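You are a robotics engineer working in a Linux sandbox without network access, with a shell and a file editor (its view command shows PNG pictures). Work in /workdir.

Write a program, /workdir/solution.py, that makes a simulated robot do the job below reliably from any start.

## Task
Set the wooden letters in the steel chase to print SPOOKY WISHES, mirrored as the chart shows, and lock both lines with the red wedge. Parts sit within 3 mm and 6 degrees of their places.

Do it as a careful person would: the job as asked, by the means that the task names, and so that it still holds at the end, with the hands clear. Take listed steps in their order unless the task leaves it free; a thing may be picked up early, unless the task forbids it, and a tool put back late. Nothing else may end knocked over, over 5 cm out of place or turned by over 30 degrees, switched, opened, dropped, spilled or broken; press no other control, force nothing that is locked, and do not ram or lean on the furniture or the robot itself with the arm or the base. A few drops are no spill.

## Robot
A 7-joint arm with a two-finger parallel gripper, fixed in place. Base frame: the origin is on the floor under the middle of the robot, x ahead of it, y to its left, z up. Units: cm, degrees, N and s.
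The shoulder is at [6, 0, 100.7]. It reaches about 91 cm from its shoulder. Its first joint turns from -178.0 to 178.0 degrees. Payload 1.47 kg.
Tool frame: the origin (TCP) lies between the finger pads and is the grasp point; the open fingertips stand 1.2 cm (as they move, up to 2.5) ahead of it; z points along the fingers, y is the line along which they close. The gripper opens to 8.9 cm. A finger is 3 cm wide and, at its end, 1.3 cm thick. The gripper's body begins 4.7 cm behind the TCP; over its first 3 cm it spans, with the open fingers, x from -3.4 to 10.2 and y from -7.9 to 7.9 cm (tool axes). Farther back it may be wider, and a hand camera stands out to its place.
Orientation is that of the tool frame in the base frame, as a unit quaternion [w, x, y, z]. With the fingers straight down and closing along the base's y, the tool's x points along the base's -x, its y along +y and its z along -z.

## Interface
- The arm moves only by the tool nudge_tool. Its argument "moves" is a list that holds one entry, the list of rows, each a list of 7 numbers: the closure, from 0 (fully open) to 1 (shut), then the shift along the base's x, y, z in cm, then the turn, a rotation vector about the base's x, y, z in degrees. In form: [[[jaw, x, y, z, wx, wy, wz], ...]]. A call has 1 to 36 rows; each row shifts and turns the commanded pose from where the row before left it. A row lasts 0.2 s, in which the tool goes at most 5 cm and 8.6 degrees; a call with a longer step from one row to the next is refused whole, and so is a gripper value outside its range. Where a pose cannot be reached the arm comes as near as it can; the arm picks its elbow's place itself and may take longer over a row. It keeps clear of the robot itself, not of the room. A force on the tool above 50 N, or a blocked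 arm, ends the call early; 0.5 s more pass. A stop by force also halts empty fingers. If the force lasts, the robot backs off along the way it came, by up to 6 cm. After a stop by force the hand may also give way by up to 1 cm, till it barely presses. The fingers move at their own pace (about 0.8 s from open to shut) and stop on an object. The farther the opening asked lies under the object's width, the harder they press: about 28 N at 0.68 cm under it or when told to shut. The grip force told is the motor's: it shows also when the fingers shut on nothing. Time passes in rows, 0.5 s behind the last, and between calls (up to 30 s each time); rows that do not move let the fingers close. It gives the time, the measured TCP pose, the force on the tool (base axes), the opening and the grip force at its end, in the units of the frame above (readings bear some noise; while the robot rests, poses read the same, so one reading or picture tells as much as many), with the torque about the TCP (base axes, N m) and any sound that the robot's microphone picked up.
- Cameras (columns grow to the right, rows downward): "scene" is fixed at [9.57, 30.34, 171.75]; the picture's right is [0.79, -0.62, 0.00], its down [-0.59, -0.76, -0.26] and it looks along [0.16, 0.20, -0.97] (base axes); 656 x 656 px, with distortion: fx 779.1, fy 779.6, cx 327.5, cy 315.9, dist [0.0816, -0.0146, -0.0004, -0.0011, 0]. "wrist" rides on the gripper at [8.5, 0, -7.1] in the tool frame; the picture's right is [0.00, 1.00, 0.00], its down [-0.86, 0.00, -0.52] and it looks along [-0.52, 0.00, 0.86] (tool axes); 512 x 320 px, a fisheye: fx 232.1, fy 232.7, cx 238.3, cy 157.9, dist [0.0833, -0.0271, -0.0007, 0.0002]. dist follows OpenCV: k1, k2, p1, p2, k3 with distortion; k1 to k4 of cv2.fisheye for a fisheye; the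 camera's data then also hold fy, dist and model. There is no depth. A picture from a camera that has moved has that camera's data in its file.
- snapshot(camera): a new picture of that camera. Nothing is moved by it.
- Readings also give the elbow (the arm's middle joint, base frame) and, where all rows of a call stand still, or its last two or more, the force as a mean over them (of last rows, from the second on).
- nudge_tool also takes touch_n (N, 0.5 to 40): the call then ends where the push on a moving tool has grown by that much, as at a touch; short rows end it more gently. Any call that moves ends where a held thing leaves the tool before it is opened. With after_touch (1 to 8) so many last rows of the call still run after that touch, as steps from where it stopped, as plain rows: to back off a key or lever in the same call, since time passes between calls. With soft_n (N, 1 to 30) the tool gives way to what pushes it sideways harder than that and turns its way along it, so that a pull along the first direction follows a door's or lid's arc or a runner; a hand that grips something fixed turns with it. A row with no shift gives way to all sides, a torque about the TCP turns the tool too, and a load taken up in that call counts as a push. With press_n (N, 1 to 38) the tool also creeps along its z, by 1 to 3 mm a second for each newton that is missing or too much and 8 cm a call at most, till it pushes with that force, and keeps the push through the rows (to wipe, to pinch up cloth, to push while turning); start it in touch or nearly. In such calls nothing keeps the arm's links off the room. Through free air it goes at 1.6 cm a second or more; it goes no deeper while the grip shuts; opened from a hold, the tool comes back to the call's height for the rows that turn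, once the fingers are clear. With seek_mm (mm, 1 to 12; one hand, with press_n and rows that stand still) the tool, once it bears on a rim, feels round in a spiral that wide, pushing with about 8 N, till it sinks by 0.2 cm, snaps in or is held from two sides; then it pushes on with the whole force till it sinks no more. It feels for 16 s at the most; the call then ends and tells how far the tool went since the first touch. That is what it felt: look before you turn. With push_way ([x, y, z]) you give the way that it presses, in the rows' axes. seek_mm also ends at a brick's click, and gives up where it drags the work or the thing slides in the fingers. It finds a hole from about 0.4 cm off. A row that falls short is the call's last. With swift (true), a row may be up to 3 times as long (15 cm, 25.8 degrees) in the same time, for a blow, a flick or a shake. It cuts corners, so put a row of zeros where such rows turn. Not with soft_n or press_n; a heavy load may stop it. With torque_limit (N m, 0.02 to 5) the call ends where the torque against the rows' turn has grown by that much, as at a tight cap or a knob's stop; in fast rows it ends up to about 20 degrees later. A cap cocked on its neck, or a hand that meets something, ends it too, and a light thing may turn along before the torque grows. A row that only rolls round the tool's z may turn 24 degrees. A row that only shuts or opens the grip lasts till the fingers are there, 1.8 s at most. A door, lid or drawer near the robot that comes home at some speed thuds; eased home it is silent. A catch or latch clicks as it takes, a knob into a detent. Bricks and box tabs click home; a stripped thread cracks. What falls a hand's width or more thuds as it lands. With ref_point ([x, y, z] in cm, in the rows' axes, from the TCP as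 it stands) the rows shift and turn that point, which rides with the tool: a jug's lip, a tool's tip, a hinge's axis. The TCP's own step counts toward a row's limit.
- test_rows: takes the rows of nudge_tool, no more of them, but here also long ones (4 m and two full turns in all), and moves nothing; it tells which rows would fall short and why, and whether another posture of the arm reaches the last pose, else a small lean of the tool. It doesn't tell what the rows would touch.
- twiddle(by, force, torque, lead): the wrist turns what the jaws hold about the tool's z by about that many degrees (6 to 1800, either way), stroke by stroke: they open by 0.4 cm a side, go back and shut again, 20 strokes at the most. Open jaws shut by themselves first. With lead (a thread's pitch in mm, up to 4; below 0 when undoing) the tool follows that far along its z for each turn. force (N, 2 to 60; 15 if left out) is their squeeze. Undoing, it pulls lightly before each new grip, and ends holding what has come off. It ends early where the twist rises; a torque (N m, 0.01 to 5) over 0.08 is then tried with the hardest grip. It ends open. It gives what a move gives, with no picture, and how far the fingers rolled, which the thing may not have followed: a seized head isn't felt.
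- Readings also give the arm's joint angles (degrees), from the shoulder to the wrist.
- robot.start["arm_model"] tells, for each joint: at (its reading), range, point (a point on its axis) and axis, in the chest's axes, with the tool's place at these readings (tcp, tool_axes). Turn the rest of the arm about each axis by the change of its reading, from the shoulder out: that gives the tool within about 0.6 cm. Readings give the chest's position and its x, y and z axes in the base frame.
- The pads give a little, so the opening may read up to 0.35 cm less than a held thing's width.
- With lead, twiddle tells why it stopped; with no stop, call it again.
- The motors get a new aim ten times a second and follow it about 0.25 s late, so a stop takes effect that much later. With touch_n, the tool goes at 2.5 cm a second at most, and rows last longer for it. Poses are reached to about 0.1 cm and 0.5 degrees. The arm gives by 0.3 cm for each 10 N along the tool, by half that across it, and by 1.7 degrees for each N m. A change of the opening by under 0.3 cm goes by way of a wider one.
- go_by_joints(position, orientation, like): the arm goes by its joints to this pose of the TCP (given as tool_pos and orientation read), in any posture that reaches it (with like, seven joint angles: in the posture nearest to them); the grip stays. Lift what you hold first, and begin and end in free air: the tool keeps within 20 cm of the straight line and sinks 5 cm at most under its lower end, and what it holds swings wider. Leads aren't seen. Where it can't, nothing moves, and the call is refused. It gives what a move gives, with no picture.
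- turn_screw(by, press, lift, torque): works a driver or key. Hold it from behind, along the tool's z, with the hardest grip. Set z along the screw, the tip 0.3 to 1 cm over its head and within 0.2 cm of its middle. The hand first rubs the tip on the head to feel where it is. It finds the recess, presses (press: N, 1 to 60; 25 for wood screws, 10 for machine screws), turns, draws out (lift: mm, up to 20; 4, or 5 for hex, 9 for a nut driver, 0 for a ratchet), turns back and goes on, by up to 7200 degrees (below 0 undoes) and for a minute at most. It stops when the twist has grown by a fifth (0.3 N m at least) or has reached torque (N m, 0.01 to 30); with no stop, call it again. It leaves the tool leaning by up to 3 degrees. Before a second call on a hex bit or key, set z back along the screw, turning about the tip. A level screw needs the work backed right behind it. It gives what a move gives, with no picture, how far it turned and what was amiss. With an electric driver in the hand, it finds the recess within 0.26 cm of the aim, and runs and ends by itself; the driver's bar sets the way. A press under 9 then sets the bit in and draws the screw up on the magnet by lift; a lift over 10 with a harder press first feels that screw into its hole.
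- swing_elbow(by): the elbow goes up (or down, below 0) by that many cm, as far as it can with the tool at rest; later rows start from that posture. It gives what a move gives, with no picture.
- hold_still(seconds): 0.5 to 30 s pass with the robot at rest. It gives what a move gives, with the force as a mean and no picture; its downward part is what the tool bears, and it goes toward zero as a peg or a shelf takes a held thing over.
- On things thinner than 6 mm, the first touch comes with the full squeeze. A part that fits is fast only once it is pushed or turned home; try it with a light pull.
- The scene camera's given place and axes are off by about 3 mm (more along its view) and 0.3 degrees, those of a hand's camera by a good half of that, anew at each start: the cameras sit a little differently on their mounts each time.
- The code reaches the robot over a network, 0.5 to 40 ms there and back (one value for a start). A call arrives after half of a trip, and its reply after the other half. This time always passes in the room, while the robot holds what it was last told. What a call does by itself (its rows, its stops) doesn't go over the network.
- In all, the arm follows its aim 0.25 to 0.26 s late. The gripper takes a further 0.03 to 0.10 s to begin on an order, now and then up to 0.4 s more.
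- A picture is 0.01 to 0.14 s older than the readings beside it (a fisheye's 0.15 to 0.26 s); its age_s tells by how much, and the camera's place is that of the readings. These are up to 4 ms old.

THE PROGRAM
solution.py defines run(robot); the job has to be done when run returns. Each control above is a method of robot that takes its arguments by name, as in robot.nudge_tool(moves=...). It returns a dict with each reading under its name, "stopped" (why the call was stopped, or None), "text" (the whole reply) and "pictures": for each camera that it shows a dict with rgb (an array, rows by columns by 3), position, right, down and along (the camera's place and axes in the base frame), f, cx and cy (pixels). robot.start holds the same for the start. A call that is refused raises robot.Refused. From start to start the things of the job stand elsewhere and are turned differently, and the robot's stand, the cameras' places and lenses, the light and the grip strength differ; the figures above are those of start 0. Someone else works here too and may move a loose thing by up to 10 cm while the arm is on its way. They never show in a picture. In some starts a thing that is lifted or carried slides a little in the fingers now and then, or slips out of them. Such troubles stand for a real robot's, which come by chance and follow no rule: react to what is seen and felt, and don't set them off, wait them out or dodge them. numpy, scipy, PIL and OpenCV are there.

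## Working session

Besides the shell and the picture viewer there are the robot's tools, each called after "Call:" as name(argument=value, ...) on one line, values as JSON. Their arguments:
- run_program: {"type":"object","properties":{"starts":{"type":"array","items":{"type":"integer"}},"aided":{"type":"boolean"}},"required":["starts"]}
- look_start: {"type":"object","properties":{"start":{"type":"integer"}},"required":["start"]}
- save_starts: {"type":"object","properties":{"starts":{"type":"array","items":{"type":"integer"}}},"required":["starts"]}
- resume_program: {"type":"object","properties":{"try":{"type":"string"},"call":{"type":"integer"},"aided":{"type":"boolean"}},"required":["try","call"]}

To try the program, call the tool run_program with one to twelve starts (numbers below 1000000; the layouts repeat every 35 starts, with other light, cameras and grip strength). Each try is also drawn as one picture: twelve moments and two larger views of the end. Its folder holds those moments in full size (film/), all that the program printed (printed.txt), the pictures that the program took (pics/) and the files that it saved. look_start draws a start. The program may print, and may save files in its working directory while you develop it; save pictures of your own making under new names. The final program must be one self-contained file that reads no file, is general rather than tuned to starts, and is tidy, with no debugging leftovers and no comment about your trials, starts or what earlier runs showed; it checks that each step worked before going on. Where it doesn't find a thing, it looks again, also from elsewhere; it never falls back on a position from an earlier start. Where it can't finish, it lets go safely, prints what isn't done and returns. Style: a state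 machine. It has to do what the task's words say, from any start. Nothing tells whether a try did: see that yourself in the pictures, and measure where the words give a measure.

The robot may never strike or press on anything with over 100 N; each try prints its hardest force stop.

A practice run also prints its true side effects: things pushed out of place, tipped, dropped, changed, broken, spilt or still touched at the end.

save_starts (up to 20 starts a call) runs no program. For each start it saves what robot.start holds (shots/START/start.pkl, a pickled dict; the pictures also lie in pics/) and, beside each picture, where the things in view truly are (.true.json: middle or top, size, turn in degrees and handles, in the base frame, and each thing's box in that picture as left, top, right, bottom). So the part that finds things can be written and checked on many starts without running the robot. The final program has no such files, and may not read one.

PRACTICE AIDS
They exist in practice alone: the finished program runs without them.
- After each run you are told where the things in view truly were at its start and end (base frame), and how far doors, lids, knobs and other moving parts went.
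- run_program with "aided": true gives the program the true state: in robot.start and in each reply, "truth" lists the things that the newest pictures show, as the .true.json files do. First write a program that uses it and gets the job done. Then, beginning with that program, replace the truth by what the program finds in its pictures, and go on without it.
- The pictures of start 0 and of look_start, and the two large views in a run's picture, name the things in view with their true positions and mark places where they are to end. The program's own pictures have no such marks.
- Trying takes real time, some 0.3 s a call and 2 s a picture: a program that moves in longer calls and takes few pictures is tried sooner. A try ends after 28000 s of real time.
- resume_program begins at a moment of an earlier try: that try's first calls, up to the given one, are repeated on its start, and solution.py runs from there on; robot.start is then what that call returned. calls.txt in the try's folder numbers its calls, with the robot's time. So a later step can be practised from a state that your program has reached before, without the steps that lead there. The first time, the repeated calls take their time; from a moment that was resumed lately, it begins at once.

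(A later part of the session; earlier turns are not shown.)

Call:
run_program(starts=[424,425,426,427,428,429,430,431,432,433,434], aided=false)

```text
start 424: the program ran to its end; ended at 627 s after 363 calls; force stops 0; side effects: none; picture: runs/043_start424/film.png
truly, at the start (base frame, cm): letter s block middle [59.2, 40.7, 76.2], turned -114.0 degrees; letter p block middle [45.9, 66.0, 76.2], turned 166.0 degrees; letter o block middle [41.4, 51.4, 76.2], turned 144.0 degrees; letter o block middle [45.4, 44.2, 76.2], turned -44.0 degrees; letter k block middle [57.1, 47.2, 76.2], turned 129.0 degrees; letter y block middle [36.2, 53.4, 76.2], turned 75.0 degrees; letter w block middle [51.4, 33.6, 76.2], turned -92.0 degrees; letter i block middle [49.9, 46.9, 76.2], turned -120.0 degrees; letter s block middle [29.6, 52.0, 76.2], turned 115.0 degrees; letter h block middle [40.9, 58.8, 76.2], turned 148.0 degrees; letter e block middle [33.7, 48.8, 76.2], turned -168.0 degrees; letter s block middle [34.6, 62.0, 76.2], turned 175.0 degrees; locking wedge middle [41.2, 39.4, 77.0], turned -106.0 degrees
truly, at the end (base frame, cm): letter s block middle [18.1, 68.1, 76.7], turned -45.0 degrees; letter p block middle [27.5, 65.3, 76.7], turned -45.0 degrees; letter o block middle [26.1, 66.8, 76.7], turned 135.0 degrees; letter o block middle [24.6, 68.3, 76.7], turned -45.0 degrees; letter k block middle [23.0, 69.8, 76.7], turned -45.0 degrees; letter y block middle [21.5, 71.4, 76.7], turned -45.0 degrees; letter w block middle [25.1, 61.2, 76.7], turned -45.0 degrees; letter i block middle [23.5, 62.7, 76.7], turned -45.0 degrees; letter s block middle [28.8, 64.0, 76.7], turned -45.0 degrees; letter h block middle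 [20.9, 65.3, 76.7], turned 135.0 degrees; letter e block middle [19.4, 66.8, 76.7], turned -45.0 degrees; letter s block middle [22.4, 63.8, 76.7], turned -45.0 degrees; locking wedge middle [18.6, 71.1, 77.5], turned -45.0 degrees; type chart middle [33.5, 78.8, 83.1], turned -50.0 degrees; pen pot middle [55.5, 67.5, 79.9], turned 135.0 degrees; mounted word stamp middle [45.8, 93.0, 76.1], turned 177.0 degrees
truly, parts that move: desk lamp switch slides from 0 (shut) to 2 (open) mm: -0 at the start, -0 to -0 on the way, -0 at the end
SPOOKY WISHES is set and locked.

start 425: the program ran to its end; ended at 779 s after 424 calls; force stops 0; side effects: none; picture: runs/043_start425/film.png
truly, at the start (base frame, cm): letter s block middle [34.6, 65.0, 76.2], turned 17.0 degrees; letter p block middle [18.8, 48.1, 76.2], turned 61.0 degrees; letter o block middle [15.4, 51.8, 76.2], turned 69.0 degrees; letter o block middle [48.9, 44.9, 76.2], turned -108.0 degrees; letter k block middle [41.5, 46.5, 76.2], turned -118.0 degrees; letter y block middle [25.5, 62.1, 76.2], turned 112.0 degrees; letter w block middle [35.6, 29.5, 76.2], turned -157.0 degrees; letter i block middle [50.4, 39.5, 76.2], turned -123.0 degrees; letter s block middle [32.9, 35.0, 76.2], turned -173.0 degrees; letter h block middle [33.4, 55.6, 76.2], turned 176.0 degrees; letter e block middle [42.7, 32.2, 76.2], turned -54.0 degrees; letter s block middle [26.7, 50.8, 76.2], turned -95.0 degrees; locking wedge middle [35.1, 42.2, 77.0], turned -146.0 degrees
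truly, at the end (base frame, cm): letter s block middle [7.5, 64.6, 76.7], turned -45.0 degrees; letter p block middle [16.9, 61.8, 76.7], turned -45.0 degrees; letter o block middle [15.5, 63.3, 76.7], turned 135.0 degrees; letter o block middle [14.0, 64.8, 76.7], turned -45.0 degrees; letter k block middle [12.5, 66.3, 76.7], turned -45.0 degrees; letter y block middle [10.9, 67.8, 76.7], turned -45.0 degrees; letter w block middle [14.4, 57.6, 76.7], turned -45.0 degrees; letter i block middle [12.9, 59.2, 76.7], turned -45.0 degrees; letter s block middle [18.2, 60.5, 76.7], turned -45.0 degrees; letter h block middle [10.3, 61.7, 76.7], turned 135.0 degrees; letter e block middle [8.8, 63.2, 76.7], turned -45.0 degrees; letter s block middle [11.8, 60.3, 76.7], turned -45.0 degrees; locking wedge middle [8.0, 67.4, 77.5], turned -45.0 degrees; type chart middle [12.1, 77.8, 83.1], turned -44.0 degrees; pen pot middle [44.9, 64.0, 79.9], turned 135.0 degrees; mounted word stamp middle [35.2, 89.4, 76.1], turned 177.0 degrees
truly, parts that move: desk lamp switch slides from 0 (shut) to 2 (open) mm: -0 at the start, -0 to -0 on the way, -0 at the end
SPOOKY WISHES is set and locked.

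start 426: the program ran to its end; ended at 448 s after 215 calls; force stops 0; side effects: none; picture: runs/043_start426/film.png
truly, at the start (base frame, cm): letter s block middle [47.4, 43.7, 76.2], turned -119.0 degrees; letter p block middle [49.9, 58.9, 76.2], turned 85.0 degrees; letter o block middle [48.5, 32.3, 76.2], turned 44.0 degrees; letter o block middle [66.6, 43.1, 76.2], turned -49.0 degrees; letter k block middle [61.3, 46.7, 76.2], turned -74.0 degrees; letter y block middle [52.8, 54.7, 76.2], turned -57.0 degrees; letter w block middle [54.8, 48.1, 76.2], turned 67.0 degrees; letter i block middle [47.1, 52.4, 76.2], turned -158.0 degrees; letter s block middle [37.4, 55.9, 76.2], turned -43.0 degrees; letter h block middle [35.0, 51.6, 76.2], turned -144.0 degrees; letter e block middle [40.3, 50.0, 76.2], turned -39.0 degrees; letter s block middle [39.1, 43.2, 76.2], turned -121.0 degrees; locking wedge middle [55.5, 36.4, 77.4], turned -45.0 degrees
truly, at the end (base frame, cm): letter s block middle [32.3, 60.5, 76.7], turned -45.0 degrees; letter p block middle [48.7, 68.8, 76.2], turned 108.0 degrees; letter o block middle [48.5, 32.3, 76.2], turned 44.0 degrees; letter o block middle [66.6, 43.1, 76.2], turned -49.0 degrees; letter k block middle [61.3, 46.7, 76.2], turned -74.0 degrees; letter y block middle [52.8, 54.7, 76.2], turned -57.0 degrees; letter w block middle [28.5, 57.6, 76.7], turned -45.0 degrees; letter i block middle [27.0, 59.2, 76.7], turned -45.0 degrees; letter s block middle [25.9, 60.3, 76.7], turned -45.0 degrees; letter h block middle [24.5, 61.8, 76.7], turned 135.0 degrees; letter e block middle [22.9, 63.2, 76.7], turned -45.0 degrees; letter s block middle [21.6, 64.6, 76.7], turned -45.0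 degrees; locking wedge middle [55.5, 36.4, 77.4], turned -45.0 degrees; type chart middle [34.4, 70.5, 83.1], turned -47.0 degrees; pen pot middle [59.0, 64.0, 79.9], turned 135.0 degrees; mounted word stamp middle [49.3, 89.4, 76.1], turned 177.0 degrees
truly, parts that move: desk lamp switch slides from 0 (shut) to 2 (open) mm: -0 at the start, -0 to -0 on the way, -0 at the end
approach: P is not where it was seen
no way was found to fetch P
Not finished. Set so far: S / WISHES; the wedge is not in.

start 427: the program ran to its end; ended at 630 s after 368 calls; force stops 0; side effects: none; picture: runs/043_start427/film.png
truly, at the start (base frame, cm): letter s block middle [15.6, 51.8, 76.2], turned -43.0 degrees; letter p block middle [41.1, 45.8, 76.2], turned 25.0 degrees; letter o block middle [49.3, 37.8, 76.2], turned -151.0 degrees; letter o block middle [39.1, 55.7, 76.2], turned -13.0 degrees; letter k block middle [25.2, 44.1, 76.2], turned -113.0 degrees; letter y block middle [28.4, 56.3, 76.2], turned 105.0 degrees; letter w block middle [50.5, 44.6, 76.2], turned -7.0 degrees; letter i block middle [45.9, 48.9, 76.2], turned 39.0 degrees; letter s block middle [35.4, 29.3, 76.2], turned 61.0 degrees; letter h block middle [29.9, 69.5, 76.2], turned 61.0 degrees; letter e block middle [27.6, 49.2, 76.2], turned 115.0 degrees; letter s block middle [32.7, 52.2, 76.2], turned 178.0 degrees; locking wedge middle [32.9, 41.5, 77.0], turned -179.0 degrees
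truly, at the end (base frame, cm): letter s block middle [11.8, 60.3, 76.7], turned -45.0 degrees; letter p block middle [16.9, 61.8, 76.7], turned -45.0 degrees; letter o block middle [13.9, 64.7, 76.7], turned -45.0 degrees; letter o block middle [15.5, 63.2, 76.7], turned -45.0 degrees; letter k block middle [12.5, 66.3, 76.7], turned -45.0 degrees; letter y block middle [10.9, 67.8, 76.7], turned -45.0 degrees; letter w block middle [14.4, 57.6, 76.7], turned -45.0 degrees; letter i block middle [12.9, 59.2, 76.7], turned 135.0 degrees; letter s block middle [7.5, 64.5, 76.7], turned -45.0 degrees; letter h block middle [10.3, 61.8, 76.7], turned 135.0 degrees; letter e block middle [8.8, 63.3, 76.7], turned -45.0 degrees; letter s block middle [18.2, 60.5, 76.7], turned -45.0 degrees; locking wedge middle [7.9, 67.5, 77.5], turned 135.0 degrees; pen pot middle [44.9, 64.0, 79.9], turned 135.0 degrees; type chart middle [11.5, 79.8, 83.1], turned -30.0 degrees; eraser middle [49.5, 72.1, 75.6], turned 155.0 degrees
truly, parts that move: desk lamp switch slides from 0 (shut) to 2 (open) mm: -0 at the start, -0 to -0 on the way, -0 at the end
bring: stopped in row 8: the held thing left the tool
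SPOOKY WISHES is set and locked.

start 428: the program ran to its end; ended at 1029 s after 585 calls; force stops 0; side effects: none; picture: runs/043_start428/film.png
truly, at the start (base frame, cm): letter s block middle [52.9, 42.0, 76.2], turned 44.0 degrees; letter p block middle [36.3, 38.4, 76.2], turned -118.0 degrees; letter o block middle [36.4, 51.5, 76.2], turned -35.0 degrees; letter o block middle [48.3, 52.5, 76.2], turned 135.0 degrees; letter k block middle [53.4, 49.2, 76.2], turned 133.0 degrees; letter y block middle [45.9, 47.9, 76.2], turned 86.0 degrees; letter w block middle [42.6, 43.9, 76.2], turned 145.0 degrees; letter i block middle [49.4, 24.5, 76.2], turned 16.0 degrees; letter s block middle [44.9, 56.6, 76.2], turned 46.0 degrees; letter h block middle [39.6, 33.7, 76.2], turned 100.0 degrees; letter e block middle [35.3, 67.3, 76.2], turned 125.0 degrees; letter s block middle [30.9, 45.0, 76.2], turned -175.0 degrees; locking wedge middle [52.0, 32.9, 77.4], turned -45.0 degrees
truly, at the end (base frame, cm): letter s block middle [28.8, 57.0, 76.7], turned -45.0 degrees; letter p block middle [27.5, 58.3, 76.7], turned -45.0 degrees; letter o block middle [26.0, 59.7, 76.7], turned -45.0 degrees; letter o block middle [24.6, 61.2, 76.7], turned 135.0 degrees; letter k block middle [23.0, 62.7, 76.7], turned -45.0 degrees; letter y block middle [21.5, 64.3, 76.7], turned -45.0 degrees; letter w block middle [25.0, 54.1, 76.7], turned -45.0 degrees; letter i block middle [23.5, 55.6, 76.7], turned -45.0 degrees; letter s block middle [18.1, 61.1, 76.7], turned -45.0 degrees; letter h block middle [20.9, 58.2, 76.7], turned 135.0 degrees; letter e block middle [19.4, 59.8, 76.7], turned -46.0 degrees; letter s block middle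 [22.4, 56.8, 76.7], turned -45.0 degrees; locking wedge middle [18.5, 64.0, 77.5], turned -45.0 degrees; type chart middle [18.7, 75.1, 83.1], turned -22.0 degrees; pen pot middle [55.5, 60.5, 79.9], turned 135.0 degrees; mounted word stamp middle [45.8, 85.9, 76.1], turned 177.0 degrees
truly, parts that move: desk lamp switch slides from 0 (shut) to 2 (open) mm: -0 at the start, -0 to -0 on the way, -0 at the end
bring: stopped in row 7: the held thing left the tool
bring: stopped in row 11: the held thing left the tool
SPOOKY WISHES is set and locked.

start 429: the program ran to its end; ended at 798 s after 428 calls; force stops 0; side effects: none; picture: runs/043_start429/film.png
truly, at the start (base frame, cm): letter s block middle [43.3, 48.1, 76.2], turned 73.0 degrees; letter p block middle [36.7, 25.8, 76.2], turned 120.0 degrees; letter o block middle [42.4, 18.8, 76.2], turned -123.0 degrees; letter o block middle [24.5, 39.1, 76.2], turned 65.0 degrees; letter k block middle [41.3, 31.5, 76.2], turned 133.0 degrees; letter y block middle [50.1, 37.4, 76.2], turned 14.0 degrees; letter w block middle [36.9, 41.0, 76.2], turned -171.0 degrees; letter i block middle [27.4, 49.5, 76.2], turned -160.0 degrees; letter s block middle [25.5, 45.7, 76.2], turned -134.0 degrees; letter h block middle [33.1, 35.1, 76.2], turned -59.0 degrees; letter e block middle [37.9, 53.0, 76.2], turned 41.0 degrees; letter s block middle [14.7, 43.4, 76.2], turned -32.0 degrees; locking wedge middle [44.9, 25.8, 77.4], turned -45.0 degrees; desk lamp middle [67.5, 52.6, 97.8], turned 135.0 degrees; pen pot middle [48.4, 53.4, 79.9], turned 135.0 degrees; desk lamp switch middle [59.1, 50.8, 77.2], slid to -0.0 (shut 0.0, open 0.2)
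truly, at the end (base frame, cm): letter s block middle [21.8, 49.9, 76.7], turned -45.0 degrees; letter p block middle [20.5, 51.2, 76.7], turned -45.0 degrees; letter o block middle [17.5, 54.1, 76.7], turned 135.0 degrees; letter o block middle [19.0, 52.6, 76.7], turned 135.0 degrees; letter k block middle [16.0, 55.7, 76.7], turned -45.0 degrees; letter y block middle [14.4, 57.2, 76.7], turned -45.0 degrees; letter w block middle [18.0, 47.0, 76.7], turned -45.0 degrees; letter i block middle [16.4, 48.5, 76.7], turned -45.0 degrees; letter s block middle [11.0, 54.0, 76.7], turned -45.0 degrees; letter h block middle [13.8, 51.1, 76.7], turned -45.0 degrees; letter e block middle [12.3, 52.6, 76.7], turned -45.0 degrees; letter s block middle [15.3, 49.7, 76.7], turned -45.0 degrees; locking wedge middle [11.4, 56.8, 77.5], turned -45.0 degrees; type chart middle [21.7, 67.6, 83.1], turned -58.0 degrees; pen pot middle [48.4, 53.4, 79.9], turned 135.0 degrees; swing lid middle [49.1, 73.9, 88.7], turned to 0.0 degrees (shut 0.0, open 80.0)
truly, parts that move: desk lamp switch slides from 0 (shut) to 2 (open) mm: -0 at the start, -0 to -0 on the way, -0 at the end; swing lid turns from 0 (shut) to 80 (open) degrees: 0 at the start, 0 to 0 on the way, 0 at the end
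bring: stopped in row 26: the held thing left the tool
SPOOKY WISHES is set and locked.

start 430: the program ran to its end; ended at 786 s after 418 calls; force stops 0; side effects: none; picture: runs/043_start430/film.png
truly, at the start (base frame, cm): letter s block middle [29.4, 29.2, 76.2], turned -1.0 degrees; letter p block middle [39.6, 36.3, 76.2], turned -148.0 degrees; letter o block middle [36.5, 44.5, 76.2], turned 138.0 degrees; letter o block middle [53.9, 21.5, 76.2], turned -4.0 degrees; letter k block middle [31.2, 45.4, 76.2], turned 114.0 degrees; letter y block middle [55.4, 29.3, 76.2], turned 51.0 degrees; letter w block middle [28.8, 36.3, 76.2], turned 113.0 degrees; letter i block middle [39.6, 22.6, 76.2], turned -112.0 degrees; letter s block middle [33.0, 32.8, 76.2], turned 64.0 degrees; letter h block middle [34.8, 54.9, 76.2], turned 27.0 degrees; letter e block middle [37.7, 29.9, 76.2], turned -139.0 degrees; letter s block middle [47.5, 43.2, 76.2], turned 25.0 degrees; locking wedge middle [48.4, 22.3, 77.4], turned -45.0 degrees; type chart middle [20.4, 64.6, 83.1], turned -53.0 degrees
truly, at the end (base frame, cm): letter s block middle [18.8, 46.1, 76.7], turned -45.0 degrees; letter p block middle [24.0, 47.7, 76.7], turned -45.0 degrees; letter o block middle [22.6, 49.1, 76.7], turned 135.0 degrees; letter o block middle [21.1, 50.6, 76.7], turned -45.0 degrees; letter k block middle [19.5, 52.2, 76.7], turned -45.0 degrees; letter y block middle [18.0, 53.7, 76.7], turned -45.0 degrees; letter w block middle [21.5, 43.5, 76.7], turned -45.0 degrees; letter i block middle [20.0, 45.0, 76.7], turned -45.0 degrees; letter s block middle [25.2, 46.3, 76.7], turned -45.0 degrees; letter h block middle [17.3, 47.6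, 76.7], turned 135.0 degrees; letter e block middle [15.9, 49.1, 76.7], turned -45.0 degrees; letter s block middle [14.5, 50.4, 76.7], turned -45.0 degrees; locking wedge middle [15.1, 53.3, 77.5], turned 135.0 degrees; type chart middle [20.4, 64.6, 83.1], turned -53.0 degrees; pen pot middle [52.0, 49.9, 79.9], turned 135.0 degrees; mounted word stamp middle [42.2, 75.3, 76.1], turned 177.0 degrees
truly, parts that move: desk lamp switch slides from 0 (shut) to 2 (open) mm: -0 at the start, -0 to -0 on the way, -0 at the end
SPOOKY WISHES is set and locked.

start 431: the program ran to its end; ended at 732 s after 412 calls; force stops 0; side effects: none; picture: runs/043_start431/film.png
truly, at the start (base frame, cm): letter s block middle [41.0, 38.0, 76.2], turned 43.0 degrees; letter p block middle [38.1, 33.0, 76.2], turned -150.0 degrees; letter o block middle [26.4, 36.9, 76.2], turned 26.0 degrees; letter o block middle [30.9, 30.8, 76.2], turned 77.0 degrees; letter k block middle [40.5, 21.0, 76.2], turned -170.0 degrees; letter y block middle [52.5, 20.6, 76.2], turned 22.0 degrees; letter w block middle [48.4, 36.4, 76.2], turned -58.0 degrees; letter i block middle [43.7, 44.6, 76.2], turned 72.0 degrees; letter s block middle [28.8, 41.1, 76.2], turned -98.0 degrees; letter h block middle [53.3, 34.2, 76.2], turned 142.0 degrees; letter e block middle [35.0, 40.0, 76.2], turned -36.0 degrees; letter s block middle [46.0, 31.2, 76.2], turned -19.0 degrees; locking wedge middle [58.0, 27.4, 77.0], turned -2.0 degrees; pen pot middle [52.0, 49.9, 79.9], turned 135.0 degrees; desk lamp middle [71.0, 49.1, 97.8], turned 135.0 degrees; desk lamp switch middle [62.6, 47.3, 77.2], slid to -0.0 (shut 0.0, open 0.2)
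truly, at the end (base frame, cm): letter s block middle [14.6, 50.4, 76.7], turned -45.0 degrees; letter p block middle [24.0, 47.7, 76.7], turned -45.0 degrees; letter o block middle [22.5, 49.1, 76.7], turned -45.0 degrees; letter o block middle [21.1, 50.6, 76.7], turned 135.0 degrees; letter k block middle [19.5, 52.2, 76.7], turned -45.0 degrees; letter y block middle [18.0, 53.7, 76.7], turned -45.0 degrees; letter w block middle [21.5, 43.5, 76.7], turned -45.0 degrees; letter i block middle [19.9, 45.0, 76.7], turned 135.0 degrees; letter s block middle [18.9, 46.2, 76.7], turned -45.0 degrees; letter h block middle [17.4, 47.6, 76.7], turned 135.0 degrees; letter e block middle [15.9, 49.1, 76.7], turned -45.0 degrees; letter s block middle [25.3, 46.4, 76.7], turned -45.0 degrees; locking wedge middle [15.0, 53.2, 77.5], turned 135.0 degrees; type chart middle [29.4, 58.0, 83.1], turned -53.0 degrees; pen pot middle [52.0, 49.9, 79.9], turned 135.0 degrees; mounted word stamp middle [42.2, 75.3, 76.1], turned 177.0 degrees
truly, parts that move: desk lamp switch slides from 0 (shut) to 2 (open) mm: -0 at the start, -0 to -0 on the way, -0 at the end
approach: S is not where it was seen
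SPOOKY WISHES is set and locked.

start 432: the program ran to its end; ended at 689 s after 391 calls; force stops 0; side effects: none; picture: runs/043_start432/film.png
truly, at the start (base frame, cm): letter s block middle [57.6, 37.4, 76.2], turned -98.0 degrees; letter p block middle [29.6, 43.4, 76.2], turned -3.0 degrees; letter o block middle [46.9, 52.3, 76.2], turned -143.0 degrees; letter o block middle [47.3, 40.5, 76.2], turned -135.0 degrees; letter k block middle [52.1, 42.5, 76.2], turned -121.0 degrees; letter y block middle [22.2, 44.4, 76.2], turned -119.0 degrees; letter w block middle [31.2, 49.4, 76.2], turned -29.0 degrees; letter i block middle [50.6, 24.3, 76.2], turned -99.0 degrees; letter s block middle [41.6, 47.5, 76.2], turned -104.0 degrees; letter h block middle [37.9, 50.9, 76.2], turned 0.0 degrees; letter e block middle [43.4, 34.8, 76.2], turned 171.0 degrees; letter s block middle [36.8, 29.7, 76.2], turned -168.0 degrees; locking wedge middle [37.1, 39.4, 77.0], turned -123.0 degrees; type chart middle [25.3, 69.6, 83.1], turned -39.0 degrees; pen pot middle [52.0, 56.9, 79.9], turned 135.0 degrees
truly, at the end (base frame, cm): letter s block middle [14.6, 57.5, 76.7], turned -45.0 degrees; letter p block middle [24.0, 54.8, 76.7], turned -45.0 degrees; letter o block middle [22.5, 56.2, 76.7], turned -45.0 degrees; letter o block middle [21.0, 57.7, 76.7], turned 135.0 degrees; letter k block middle [19.5, 59.2, 76.7], turned -45.0 degrees; letter y block middle [18.0, 60.8, 76.7], turned -45.0 degrees; letter w block middle [21.5, 50.6, 76.7], turned -45.0 degrees; letter i block middle [20.0, 52.1, 76.7], turned 135.0 degrees; letter s block middle [18.9, 53.2, 76.7], turned -45.0 degrees; letter h block middle [17.4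, 54.7, 76.7], turned 135.0 degrees; letter e block middle [15.9, 56.2, 76.7], turned -45.0 degrees; letter s block middle [25.3, 53.4, 76.7], turned -45.0 degrees; locking wedge middle [14.9, 60.4, 77.5], turned -45.0 degrees; type chart middle [25.3, 69.6, 83.1], turned -39.0 degrees; pen pot middle [52.0, 56.9, 79.9], turned 135.0 degrees; eraser middle [56.6, 65.1, 75.6], turned 155.0 degrees
truly, parts that move: desk lamp switch slides from 0 (shut) to 2 (open) mm: -0 at the start, -0 to -0 on the way, -0 at the end
SPOOKY WISHES is set and locked.

start 433: the program ran to its end; ended at 1085 s after 588 calls; force stops 0; side effects: none; picture: runs/043_start433/film.png
truly, at the start (base frame, cm): letter s block middle [30.4, 35.8, 76.2], turned 18.0 degrees; letter p block middle [39.2, 45.5, 76.2], turned -35.0 degrees; letter o block middle [48.3, 37.2, 76.2], turned -44.0 degrees; letter o block middle [40.1, 30.0, 76.2], turned -24.0 degrees; letter k block middle [26.3, 38.7, 76.2], turned 154.0 degrees; letter y block middle [32.4, 30.0, 76.2], turned -103.0 degrees; letter w block middle [44.8, 46.7, 76.2], turned -138.0 degrees; letter i block middle [35.9, 47.1, 76.2], turned 134.0 degrees; letter s block middle [37.3, 34.9, 76.2], turned -96.0 degrees; letter h block middle [32.2, 43.0, 76.2], turned -39.0 degrees; letter e block middle [43.8, 15.0, 76.2], turned -131.0 degrees; letter s block middle [47.4, 28.6, 76.2], turned 82.0 degrees; locking wedge middle [53.5, 32.3, 77.0], turned -48.0 degrees
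truly, at the end (base frame, cm): letter s block middle [18.9, 46.2, 76.7], turned -45.0 degrees; letter p block middle [24.0, 47.7, 76.7], turned -45.0 degrees; letter o block middle [21.1, 50.6, 76.7], turned -45.0 degrees; letter o block middle [22.5, 49.1, 76.7], turned -45.0 degrees; letter k block middle [19.5, 52.2, 76.7], turned -45.0 degrees; letter y block middle [18.0, 53.7, 76.7], turned -45.0 degrees; letter w block middle [21.5, 43.5, 76.7], turned -45.0 degrees; letter i block middle [19.9, 45.0, 76.7], turned -45.0 degrees; letter s block middle [14.6, 50.4, 76.7], turned -45.0 degrees; letter h block middle [17.4, 47.6, 76.7], turned 135.0 degrees; letter e block middle [15.9, 49.1, 76.7], turned -45.0 degrees; letter s block middle [25.3, 46.4, 76.7], turned -45.0 degrees; locking wedge middle [14.9, 53.3, 77.5], turned 135.0 degrees; type chart middle [26.8, 61.7, 83.1], turned -39.0 degrees; pen pot middle [52.0, 49.9, 79.9], turned 135.0 degrees; mounted word stamp middle [42.2, 75.3, 76.1], turned 177.0 degrees
truly, parts that move: desk lamp switch slides from 0 (shut) to 2 (open) mm: -0 at the start, -0 to -0 on the way, -0 at the end; swing lid turns from 0 (shut) to 80 (open) degrees: 0 at the start, 0 to 0 on the way, 0 at the end
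insert: S has slipped
grasp: stopped in row 5: the held thing left the tool
bring: stopped in row 9: the held thing left the tool
SPOOKY WISHES is set and locked.

start 434: the program ran to its end; ended at 672 s after 388 calls; force stops 0; side effects: none; picture: runs/043_start434/film.png
truly, at the start (base frame, cm): letter s block middle [51.5, 43.7, 76.2], turned -82.0 degrees; letter p block middle [22.0, 56.0, 76.2], turned -47.0 degrees; letter o block middle [40.8, 57.3, 76.2], turned 102.0 degrees; letter o block middle [27.6, 48.5, 76.2], turned 56.0 degrees; letter k block middle [32.2, 45.6, 76.2], turned 5.0 degrees; letter y block middle [39.5, 43.8, 76.2], turned -78.0 degrees; letter w block middle [46.3, 52.7, 76.2], turned -14.0 degrees; letter i block middle [37.1, 35.6, 76.2], turned -146.0 degrees; letter s block middle [32.5, 63.6, 76.2], turned -174.0 degrees; letter h block middle [25.2, 53.1, 76.2], turned 59.0 degrees; letter e block middle [15.7, 56.2, 76.2], turned -169.0 degrees; letter s block middle [45.1, 33.7, 76.2], turned -11.0 degrees; locking wedge middle [30.3, 57.5, 77.0], turned 17.0 degrees
truly, at the end (base frame, cm): letter s block middle [15.3, 63.8, 76.7], turned -44.0 degrees; letter p block middle [20.4, 65.3, 76.7], turned -45.0 degrees; letter o block middle [17.5, 68.3, 76.7], turned -45.0 degrees; letter o block middle [19.0, 66.8, 76.7], turned -45.0 degrees; letter k block middle [16.0, 69.9, 76.7], turned -45.0 degrees; letter y block middle [14.4, 71.4, 76.7], turned -45.0 degrees; letter w block middle [18.0, 61.2, 76.7], turned -45.0 degrees; letter i block middle [16.4, 62.7, 76.7], turned -45.0 degrees; letter s block middle [21.7, 64.0, 76.7], turned -45.0 degrees; letter h block middle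 [13.8, 65.3, 76.7], turned 136.0 degrees; letter e block middle [12.3, 66.8, 76.7], turned -44.0 degrees; letter s block middle [11.0, 68.1, 76.7], turned -44.0 degrees; locking wedge middle [11.4, 71.0, 77.5], turned 135.0 degrees; type chart middle [18.0, 82.9, 83.1], turned -20.0 degrees; pen pot middle [48.4, 67.5, 79.9], turned 135.0 degrees; mounted word stamp middle [38.7, 93.0, 76.1], turned 177.0 degrees
truly, parts that move: desk lamp switch slides from 0 (shut) to 2 (open) mm: -0 at the start, -0 to -0 on the way, -0 at the end
grasp: the fingers did not close on K
SPOOKY WISHES is set and locked.
```

```bash
cd /workdir && ls runs/043_start426 runs/043_start426/pics | head -80; cat runs/043_start426/printed.txt; tail -30 runs/043_start426/calls.txt; ls src; cat build.sh; wc -l src/*
```

```text
runs/043_start426:
calls.txt
film
film.png
pics
printed.txt
solution.py

runs/043_start426/pics:
000_scene.json
000_scene.png
000_wrist.json
000_wrist.png
001_scene.json
001_scene.png
003_wrist.json
003_wrist.png
006_wrist.json
006_wrist.png
010_wrist.json
010_wrist.png
015_wrist.json
015_wrist.png
020_wrist.json
020_wrist.png
025_wrist.json
025_wrist.png
031_wrist.json
031_wrist.png
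037_wrist.json
037_wrist.png
044_wrist.json
044_wrist.png
049_wrist.json
049_wrist.png
055_wrist.json
055_wrist.png
062_wrist.json
062_wrist.png
073_wrist.json
073_wrist.png
080_wrist.json
080_wrist.png
087_wrist.json
087_wrist.png
091_wrist.json
091_wrist.png
097_wrist.json
097_wrist.png
103_wrist.json
103_wrist.png
114_wrist.json
114_wrist.png
120_wrist.json
120_wrist.png
126_wrist.json
126_wrist.png
137_wrist.json
137_wrist.png
143_wrist.json
143_wrist.png
149_wrist.json
149_wrist.png
154_wrist.json
154_wrist.png
164_wrist.json
164_wrist.png
172_wrist.json
172_wrist.png
178_wrist.json
178_wrist.png
188_wrist.json
188_wrist.png
196_wrist.json
196_wrist.png
202_wrist.json
202_wrist.png
212_wrist.json
212_wrist.png
219_wrist.json
approach: P is not where it was seen
no way was found to fetch P
Not finished. Set so far: S / WISHES; the wedge is not in.
186 389.6 s nudge_tool
187 391.5 s nudge_tool
188 391.5 s snapshot
189 398.9 s test_rows
190 398.9 s test_rows
191 399.7 s test_rows
192 402.8 s nudge_tool
193 402.8 s snapshot
194 403.8 s test_rows
195 404.7 s nudge_tool
196 405.6 s test_rows
197 409.8 s nudge_tool
198 409.8 s snapshot
199 411.8 s test_rows
200 412.7 s test_rows
201 414.0 s nudge_tool
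202 416.3 s nudge_tool
203 417.9 s nudge_tool
204 419.4 s nudge_tool
205 422.2 s test_rows
206 426.7 s nudge_tool
207 426.7 s snapshot
208 427.7 s nudge_tool
209 432.2 s nudge_tool
210 433.1 s nudge_tool
211 435.1 s nudge_tool
212 436.0 s nudge_tool
213 437.9 s nudge_tool
214 437.9 s snapshot
215 447.6 s nudge_tool
a_geom.py
b_things.py
c_view.py
d_find.py
d_letters.py
d_loose.py
e_arm.py
f_bench.py
f_plan.py
g_job.py
#!/bin/bash
cd /workdir
cat src/a_geom.py src/b_things.py src/c_view.py src/d_find.py src/d_letters.py src/d_loose.py src/e_arm.py src/f_bench.py src/f_plan.py src/g_job.py > final.py
if [ "$1" = final ]; then cp final.py solution.py; else cat final.py exp/dev.py "$@" > solution.py; fi
python -m py_compile solution.py && wc -l final.py
   201 src/a_geom.py
   172 src/b_things.py
   212 src/c_view.py
    66 src/d_find.py
    96 src/d_letters.py
   149 src/d_loose.py
   154 src/e_arm.py
   193 src/f_bench.py
   351 src/f_plan.py
   459 src/g_job.py
  2053 total
```

View /workdir/runs/043_start426/film.png

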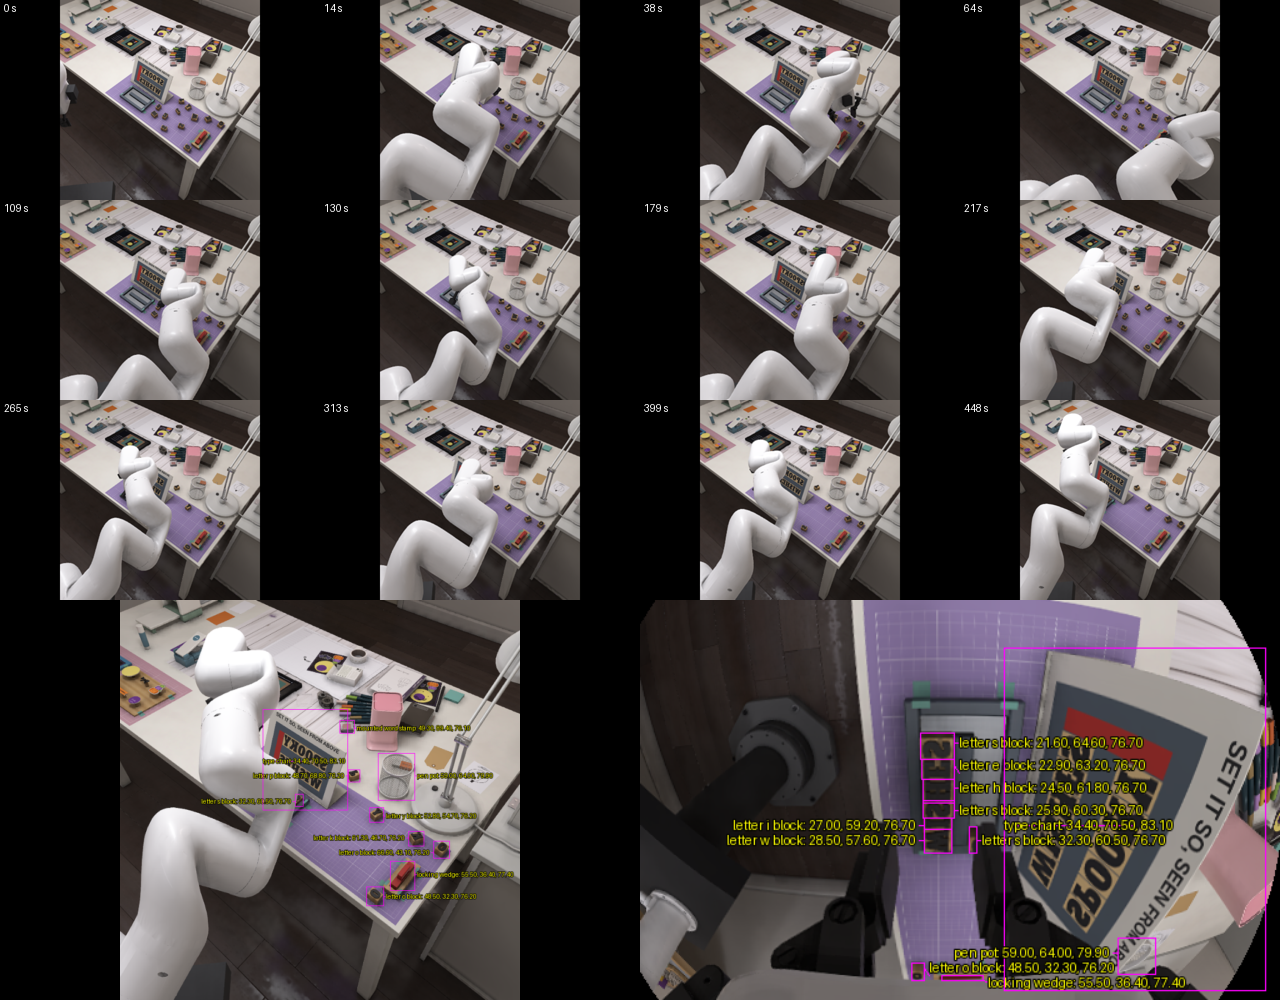

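```bash
cd /workdir && cat src/f_plan.py
```

```text
# ---------------------------------------------------------------- planning

PITCHES = (0, 10, -10, 20, -20, 30, -30, 45, 60)
STEEP, SLANTING = (22, 8, 35), (-8, -25)  # the tool's pitches for looking down and from the side
DEPTHS = (0.95, 0.55, 1.4)  # of the fingertips under the top of what they grip
RELEASE = 0.6  # how far the fingers open to let go
HOVER = 3.7  # above a place in the chase: clear of the letters that stand in it
SAG = 0.5  # allowance for a carried part that slides down in the fingers
APPROACH = 3.0  # above a grasp


@dataclass
class Grasp:
    tool: np.ndarray  # in the part's frame
    width: float
    cost: float = 0.0

    @property
    def crosswise(self):
        """Whether the fingers close across the letter, so that one stands between it and the letter before."""
        return abs(self.tool[0, 1]) > 0.7


@dataclass
class Plan:
    """One part's way from where it lies to a goal: in the chase, or on the mat for a better grasp."""
    part: Part
    grasp: Grasp
    pick: np.ndarray
    goal: np.ndarray
    line: object = None
    final: bool = False
    opening: float = 0.0

    @property
    def place(self):
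        """The tool's pose with the part at its goal."""
        return self.goal @ self.grasp.tool

    def starts_at(self, tool):
        distance, angle = apart(tool, raised(self.pick, APPROACH))
        return distance < 2.5 and angle < 25


@functools.cache
def grasps_on(name, up, by_corners):
    """The ways to grip a block, or the wedge's handle, from the side that is up: by faces or by corners."""
    corners, up, grasps = SHAPES[name][-1].corners, np.array(up), []
    first, second = [axis * np.ptp(corners, axis=0) for axis in (X, Y, Z) if not axis @ up]
    ways = (first + second, first - second) if by_corners else (first, second)
    for across in [sign * unit(way) for way in ways if name != WEDGE or not way[2] for sign in (1, -1)]:
        frame = pose((corners.min(0) + corners.max(0)) / 2, np.column_stack([np.cross(across, up), across, up]))
        side, half, top = carry(inv(frame), corners).max(0)
        side = 0.5 if by_corners else side
        pad = np.array([(x, 0, finger_tip(2 * half) - back)
                        for x in np.linspace(-PAD, PAD, 30) for back in np.arange(0, 3, 0.1)])
        depths = DEPTHS if up[2] > 0 else (*DEPTHS, 2 * top - 0.6, 2 * top - 0.25)
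        for pitch, depth in itertools.product(PITCHES, depths):
            x, _, z = carry(down([0, 0, 0], 0, pitch), pad).T
            height = top - depth - z.min()
            x = x[abs(z + height) < top]
            flush = (side - 0.1 - x.max(), 0.1 - side - x.min())
            for offset in (*flush, *np.linspace(-1, 1, 5 if up[2] > 0 else 9) - x.mean()):
                held = (x + offset)[abs(x + offset) < side]
                if len(held) > 30:
                    cost = abs(pitch) * (0.02 if pitch > 0 else 0.03) + 100 / len(held) + 0.6 * abs(held.mean())
                    grasps.append(Grasp(frame @ down([offset, 0, height], 0, pitch), 2 * half, cost))
    return grasps


def grasps_of(part, by_corners=False):
    return grasps_on(part.name, tuple(nearest_axis(part.pose[2, :3])), by_corners)


def summed(costs):
    """The sum of these costs; none is worked out after an infinite one."""
    so_far = 0.0
    for cost in costs:
        if np.isinf(so_far := so_far + cost):
            break
    return so_far


def cheapest(options, extra, accept):
    """The accepted option of least cost; extra(option) adds to its given cost and is worked out on need."""
    queue = [(cost, index, False, option) for index, (cost, option) in enumerate(options) if np.isfinite(cost)]
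    heapq.heapify(queue)
    while queue:
        cost, index, complete, option = heapq.heappop(queue)
        if complete and accept(option):
            return option
        if not complete and np.isfinite(cost := cost + extra(option)):
            heapq.heappush(queue, (cost, index, True, option))
    return None


class Planner:
    """Chooses grasps, goals, viewpoints and routes that the arm reaches and that keep the hand clear."""

    def __init__(self, arm, bench):
        self.arm, self.bench = arm, bench
        self.verdicts, self.failed, self.used = {}, [], []

    def reachable(self, *stops):
        """Asks the robot, once for all poses that are much alike."""
        key = tuple(np.rint(np.array([self.arm.aim, *stops]) * [8, 8, 8, 1 / 3]).ravel())
        if key not in self.verdicts:
            self.verdicts[key] = self.arm.can_reach(list(stops))
        return self.verdicts[key]

    def mistrust(self, T):
        """What it costs that much the same tool pose has gone wrong before."""
        return 2.0 * sum(np.all(np.array(apart(T, other)) < (1.5, 12)) for other in self.failed)

    def intrusion(self, T, opening):
        """How far the hand reaches in among the desk's own things; a wrist that is bent back sticks out beyond it."""
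        knuckle = ARM_ROOT + wrist_of(T) + KNUCKLE * self.arm.bent_back * unit(wrist_of(T) * [1, 1, 0])
        return self.bench.intrusion(np.vstack([hand_at(T, opening)[1], knuckle]))

    def brushing(self, T, opening, margin):
        """How far the hand comes within this margin round the chart, which is light and easily pushed."""
        return margin - Obstacles(placed(self.bench.chart, CHART)).distance(hand_at(T, opening)[1], margin)

    def crowding(self, obstacles, T, opening, roomy=0.0):
        """What it costs that the hand stands so near other things; infinite where it would touch one."""
        fingers, body = hand_at(T, opening)
        near = obstacles.clearance(fingers)
        if near < 0.08:
            return np.inf
        far = obstacles.clearance(body)
        if far < 0.3:
            return np.inf
        risk = self.intrusion(T, opening) + self.brushing(T, opening, 1.3)
        return 4 * max(0.0, roomy - near) + 2 * max(0.0, 0.8 - far) + 3 * risk

    def entry(self, name, line, grasp):
        """Where a part so held goes down into the chase, how far the fingers jut out before it, and the room left."""
        if name == WEDGE:
            return self.bench.chase @ WEDGE_PLACE, 0.0, np.inf
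        half, end, jut = WIDTHS[name] / 2, self.bench.line_end(line), 0.0
        if self.bench.lines[line]:
            fingers = hand_at(grasp.tool, grasp.width)[0]
            jut = fingers[fingers[:, 2] < TYPE_HIGH, 0].max(initial=half) - half
        room = end - jut - 2 * half + HALF_LENGTH
        return self.bench.in_line(line, end - jut - min(0.35, room / 2) - half), jut, room

    def pick_cost(self, plan, obstacles):
        """What the grasp costs where the part lies, and how far the fingers had best open for it."""
        width = plan.grasp.width
        if obstacles.clearance(hand_at(plan.pick, width)[0]) < 0.08:
            return np.inf, width
        cost, opening = min((self.crowding(obstacles, plan.pick, width + spare, 0.4) + narrow, width + spare)
                            for spare, narrow in ((1.4, 0.0), (0.7, 0.35)))
        return cost + self.mistrust(plan.pick), opening

    def choose(self, part, options, held=False):
        """The best of these plans for a part; one that is held already only has to get to its goal."""
        scene, picks = self.bench.scene(part), {}
        at_pick, at_goal = Obstacles(scene + placed(part.pose, SHAPES[part.name][:-1])), Obstacles(scene)

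        def extra(plan):
            key = plan.pick.tobytes()
            if key not in picks:
                picks[key] = (0.0, plan.grasp.width) if held else self.pick_cost(plan, at_pick)
            cost, plan.opening = picks[key]
            opening = plan.grasp.width + RELEASE * (not (plan.final and plan.grasp.crosswise))
            return cost + self.crowding(at_goal, raised(plan.place, 0.1), opening) if np.isfinite(cost) else cost

        def accept(plan):
            there = [] if held else [raised(plan.pick, APPROACH), plan.pick, raised(plan.pick, APPROACH)]
            return self.reachable(*there, raised(plan.place, HOVER), plan.place)

        def effort(plan):
            ready = held or plan.starts_at(self.arm.aim)
            return plan.grasp.cost + (0 if held else strain(plan.pick)) + strain(plan.place) + 0.7 * (not ready)

        return cheapest([(cost + effort(plan), plan) for cost, plan in options], extra, accept)

    def into_chase(self, part, line, choosy):
        """A plan that sets an upright part in its place; if choosy, only with a firm grasp and room to spare."""
        options = []
        for grasp in grasps_of(part) if part.upright else []:
            for turn in (0, 180) if part.name in EITHER_WAY else (0,):
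                turned = Grasp(spin(Z * turn) @ grasp.tool, grasp.width, grasp.cost)
                goal, jut, room = self.entry(part.name, line, turned)
                delicate = room < 0.8 or grasp.crosswise and grasp.cost > 0.9
                if room > 0.15 and not (choosy and delicate):
                    cost = min(4 * jut, 1.5) + 0.5 * grasp.crosswise + 2 * delicate
                    options.append((cost, Plan(part, turned, part.pose @ grasp.tool, goal, line, True)))
        return self.choose(part, options)

    def free_spots(self, part, count=3):
        """Roomy places on the mat, within easy reach and not far from the part."""
        spots = carry(self.bench.chase, patch((11, 33), (-4, 9.5), 0, 1.5))
        others, needed = Obstacles(self.bench.scene(part)), 6.0 if part.name == WEDGE else 4.5
        room = np.array([others.distance(spot[None] + Z, needed) for spot in spots])
        stretch = np.linalg.norm((spots - ARM_ROOT)[:, :2], axis=1)
        way = np.linalg.norm(spots - part.middle, axis=1)
        cost = needed - room + 0.3 * np.maximum(abs(stretch - 53) - 7, 0) + 0.02 * way
        cost += sum(2 * (np.linalg.norm(spots - T[:3, 3], axis=1) < 4) for T in self.used)
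        cost[room < needed - 2.3] = np.inf
        chosen = []
        while len(chosen) < count and np.isfinite(cost.min()):
            chosen.append((cost.min(), spots[cost.argmin()]))
            cost[np.linalg.norm(spots - chosen[-1][1], axis=1) < 4] = np.inf
        return chosen

    def onto_mat(self, part, held=None, righting=False, by_corners=False):
        """A plan that puts a part down in the open; righting turns it a quarter towards standing upright.

        A block may be let go a little short of that quarter: it sinks onto its face by itself. A part that ends on
        its side had best turn its top to the bench's front, where the hand has room to right it.
        """
        spots, options = self.free_spots(part), []
        up, shortfalls = nearest_axis(part.pose[2, :3]), (0,) if part.name == WEDGE else (0, 0.27)
        for grasp in [held] if held else grasps_of(part, by_corners):
            across, pick = nearest_axis(grasp.tool[:3, 1]), part.pose @ grasp.tool
            sides = [side for side in (np.cross(across, up), np.cross(up, across)) if side[2] > up[2]]
            for top in [unit(side + short * up) for side in sides for short in shortfalls] if righting else [up]:
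                turn = pose(rotation=np.array([np.cross(across, top), across, top]))
                place = lying(part.name, turn, np.zeros(3)) @ grasp.tool
                lowest = min(points[:, 2].min() for points in hand_at(place, grasp.width))
                if lowest < 0.05 or tilt_of(place) < 118:
                    continue
                for (cost, spot), heading in itertools.product(spots, range(90, 271, 45)):
                    goal = level(spot, bearing_of(spot - ARM_ROOT) + heading) @ place @ inv(grasp.tool)
                    swing = abs(wrap(yaw_of(goal @ grasp.tool) - yaw_of(pick)))
                    averted = max(-0.5, goal[:3, 2] @ self.bench.chase[:3, 1])
                    cost += swing / 400 + abs(heading - 180) / 200 + 2 * max(0.0, 0.3 - lowest) + 1.5 * averted
                    options.append((cost, Plan(part, grasp, pick, goal)))
        return self.choose(part, options, held is not None)

    def ways_for(self, part):
        """Straight into a chase with nothing loose in it; else upright, or to a better place, on the mat."""
        wanted = self.bench.wanted()
        if part.name in wanted and not self.bench.on_chase():
            yield self.into_chase(part, wanted[part.name], choosy=not part.handled)
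        if tilt_of(part.pose) > 45:
            yield self.onto_mat(part, righting=True)
        yield self.onto_mat(part)
        yield self.onto_mat(part, by_corners=True)

    def plan_for(self, part):
        """The first way that keeps the hand off the chart and the desk's own things, else the least risky one."""
        risks = []
        for plan in filter(None, self.ways_for(part)):
            risk = self.intrusion(plan.pick, plan.opening) + 3 * self.brushing(plan.pick, plan.opening, 0.8)
            if risk < 0.3:
                return plan
            risks.append((risk, plan))
        return min(risks, key=lambda item: item[0])[1] if risks else None

    def push(self, part):
        """The tool's pose behind a letter in the chase, to push it along with shut fingers; or None."""
        obstacles, options = Obstacles(self.bench.scene(part)), []
        for grasp in grasps_of(part):
            fingers = hand_at(grasp.tool, 0)[0]
            lead = fingers[fingers[:, 2] < TYPE_HIGH, 0].max(initial=-np.inf)
            if np.isfinite(lead):
                T = part.pose @ pose([-WIDTHS[part.name] / 2 - lead - 0.4, 0, 0.1]) @ grasp.tool
                tipping = 2.5 * fingers[:, 2].min()
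                options.append((grasp.cost + tipping + strain(T) + apart(T, self.arm.aim)[1] / 100, T))
        ahead = pose(self.bench.chase[:3, 0] * 2)
        return cheapest(options, lambda T: self.crowding(obstacles, T, 0) + self.crowding(obstacles, ahead @ T, 0),
                        lambda T: self.reachable(raised(T, HOVER), T, ahead @ T))

    def viewpoint(self, point, distance, unlike, pitches):
        """A tool pose whose camera has a point in plain sight, from another side than the eyes in unlike; or None."""
        obstacles, options = Obstacles(self.bench.scene()), []
        for turn, pitch in itertools.product(range(0, 360, 30), pitches):
            T = down([0, 0, 0], yaw_of(self.bench.chase) + turn, pitch)
            sight = T[:3, :3] @ unit(Z - 0.4 * X)
            T[:3, 3] = point - distance * sight - T[:3, :3] @ MOUNT[:3, 3]
            cost = strain(T) + abs(swing_between(self.arm.aim, T)) / 150 + abs(pitch - 22) / 25
            cost += sum(8 * max(0.0, 1 - np.linalg.norm(unit(point - eye) - sight)) for eye in unlike)
            options.append((cost, T))

        def extra(T):
            fingers, body = hand_at(T, self.arm.opening)
            eye = carry(T, MOUNT[:3, 3])
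            hidden = cast(placed(self.bench.chart, CHART), eye, point[None])[1][0] < distance
            tight = min(obstacles.clearance(fingers), obstacles.clearance(body)) < 1.5
            return np.inf if hidden or tight or self.intrusion(T, self.arm.opening) > 0.3 else self.mistrust(T)

        return cheapest(options, extra, self.reachable)

    def route(self, goal, part=None, grasp=None):
        """The stops on a short, clear way from where the tool is to the goal, with the part that it holds."""
        bench, start, opening = self.bench, self.arm.aim, self.arm.opening
        obstacles, (along, back) = Obstacles(bench.scene(part)), bench.chase[:3, :2].T
        load = [] if grasp is None else [carry(inv(grasp.tool), points_of(part.name))]

        def overhang(T, spread):
            """How far the load is out towards the bench's edge, plus the spread of a fall from its height."""
            middles = [bench.local(carry(T, points.mean(0))) for points in load]
            return sum(max(0.0, max(FRONT - y, x - SIDE) + spread * height ** 2) for x, y, height in middles)

        def room(T):
            """The least clearance, how near the hand is to the chart, and how far it or its load strays off the mat."""
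            carried = [carry(T, points) - SAG * Z for points in load]
            near = min(obstacles.clearance(points) for points in hand_at(T, opening) + carried)
            return near, self.brushing(T, opening, 2.8), self.intrusion(T, opening) + overhang(T, 0)

        ends, known = [(T, *room(T)) for T in (start, goal)], {}

        def hazard(T):
            """What it costs to pass here. The hand keeps a cm off everything; near an end, nearly as much as there."""
            near, brushing, astray = room(T)
            for ease, cost in ((0.15, 0), (0.03, 150)):
                needed, excused, allowed = 1.0, 0.0, 0.0
                for end, near_there, brushing_there, astray_there in ends:
                    away = ease * np.dot(apart(T, end), (1, 0.15))
                    needed, excused = min(needed, near_there + away), max(excused, brushing_there - away)
                    allowed = max(allowed, astray_there + min(0, 1 - 2 * away))
                if near > needed - 0.08 and astray < allowed + 0.2:
                    return cost + 2 * max(0.0, brushing - excused) + 0.6 * overhang(T, 0.08)
            return np.inf

        def leg_hazard(A, B):
            key = (A.tobytes(), B.tobytes())
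            if key not in known:
                known[key] = summed(map(hazard, leg(A, B, 1.2, 6)[::-1])) if max(apart(A, B)) > 0.01 else 0.0
            return known[key]

        def exits(T):
            """Steps away from an end of the way: none, off the chart's side, to the bench's edge or in from it."""
            x, y, _ = bench.local(T[:3, 3])
            aside, ahead = pose(8 * along), pose(-back * max(0.0, y + 3))
            inward = pose(back * max(0.0, FRONT + 5 - y) - along * max(0.0, x - SIDE + 5))
            return [T], [aside @ T], [ahead @ T], [aside @ T, ahead @ aside @ T], [pose(-3 * back) @ T], [inward @ T]

        def effort(stops):
            """The length of a way. With a part in the fingers height counts too: if it slips, it falls farther."""
            length = sum(apart(A, B)[0] for A, B in zip([start] + stops, stops))
            return length + 5 * len(load) * max(T[2, 3] for T in stops)

        ways = []
        for lift, out, home in itertools.product((0, 1.2, 2.5, 5, 9, 14, 20), exits(start), exits(goal)):
            high = [raised(T, max(start[2, 3], goal[2, 3]) + lift - T[2, 3]) for T in (start, *out, *home[::-1], goal)]
            leaving, arriving = high[:len(out) + 1], high[len(out) + 1:]
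            turned, shifted = pose(leaving[-1][:3, 3], goal[:3, :3]), pose(arriving[0][:3, 3], start[:3, :3])
            ways += [[*high, goal], [*out, leaving[-1], arriving[0], *home[::-1], goal], [*high[1:-1], goal],
                     [*leaving, turned, *arriving, goal], [*leaving, shifted, *arriving, goal]]
        best = cheapest([(effort(stops), stops) for stops in ways],
                        lambda stops: summed(map(leg_hazard, [start] + stops, stops)),
                        lambda stops: self.reachable(*stops))
        if best is None:
            raise Trouble("there is no clear way for the hand")
        return best
```

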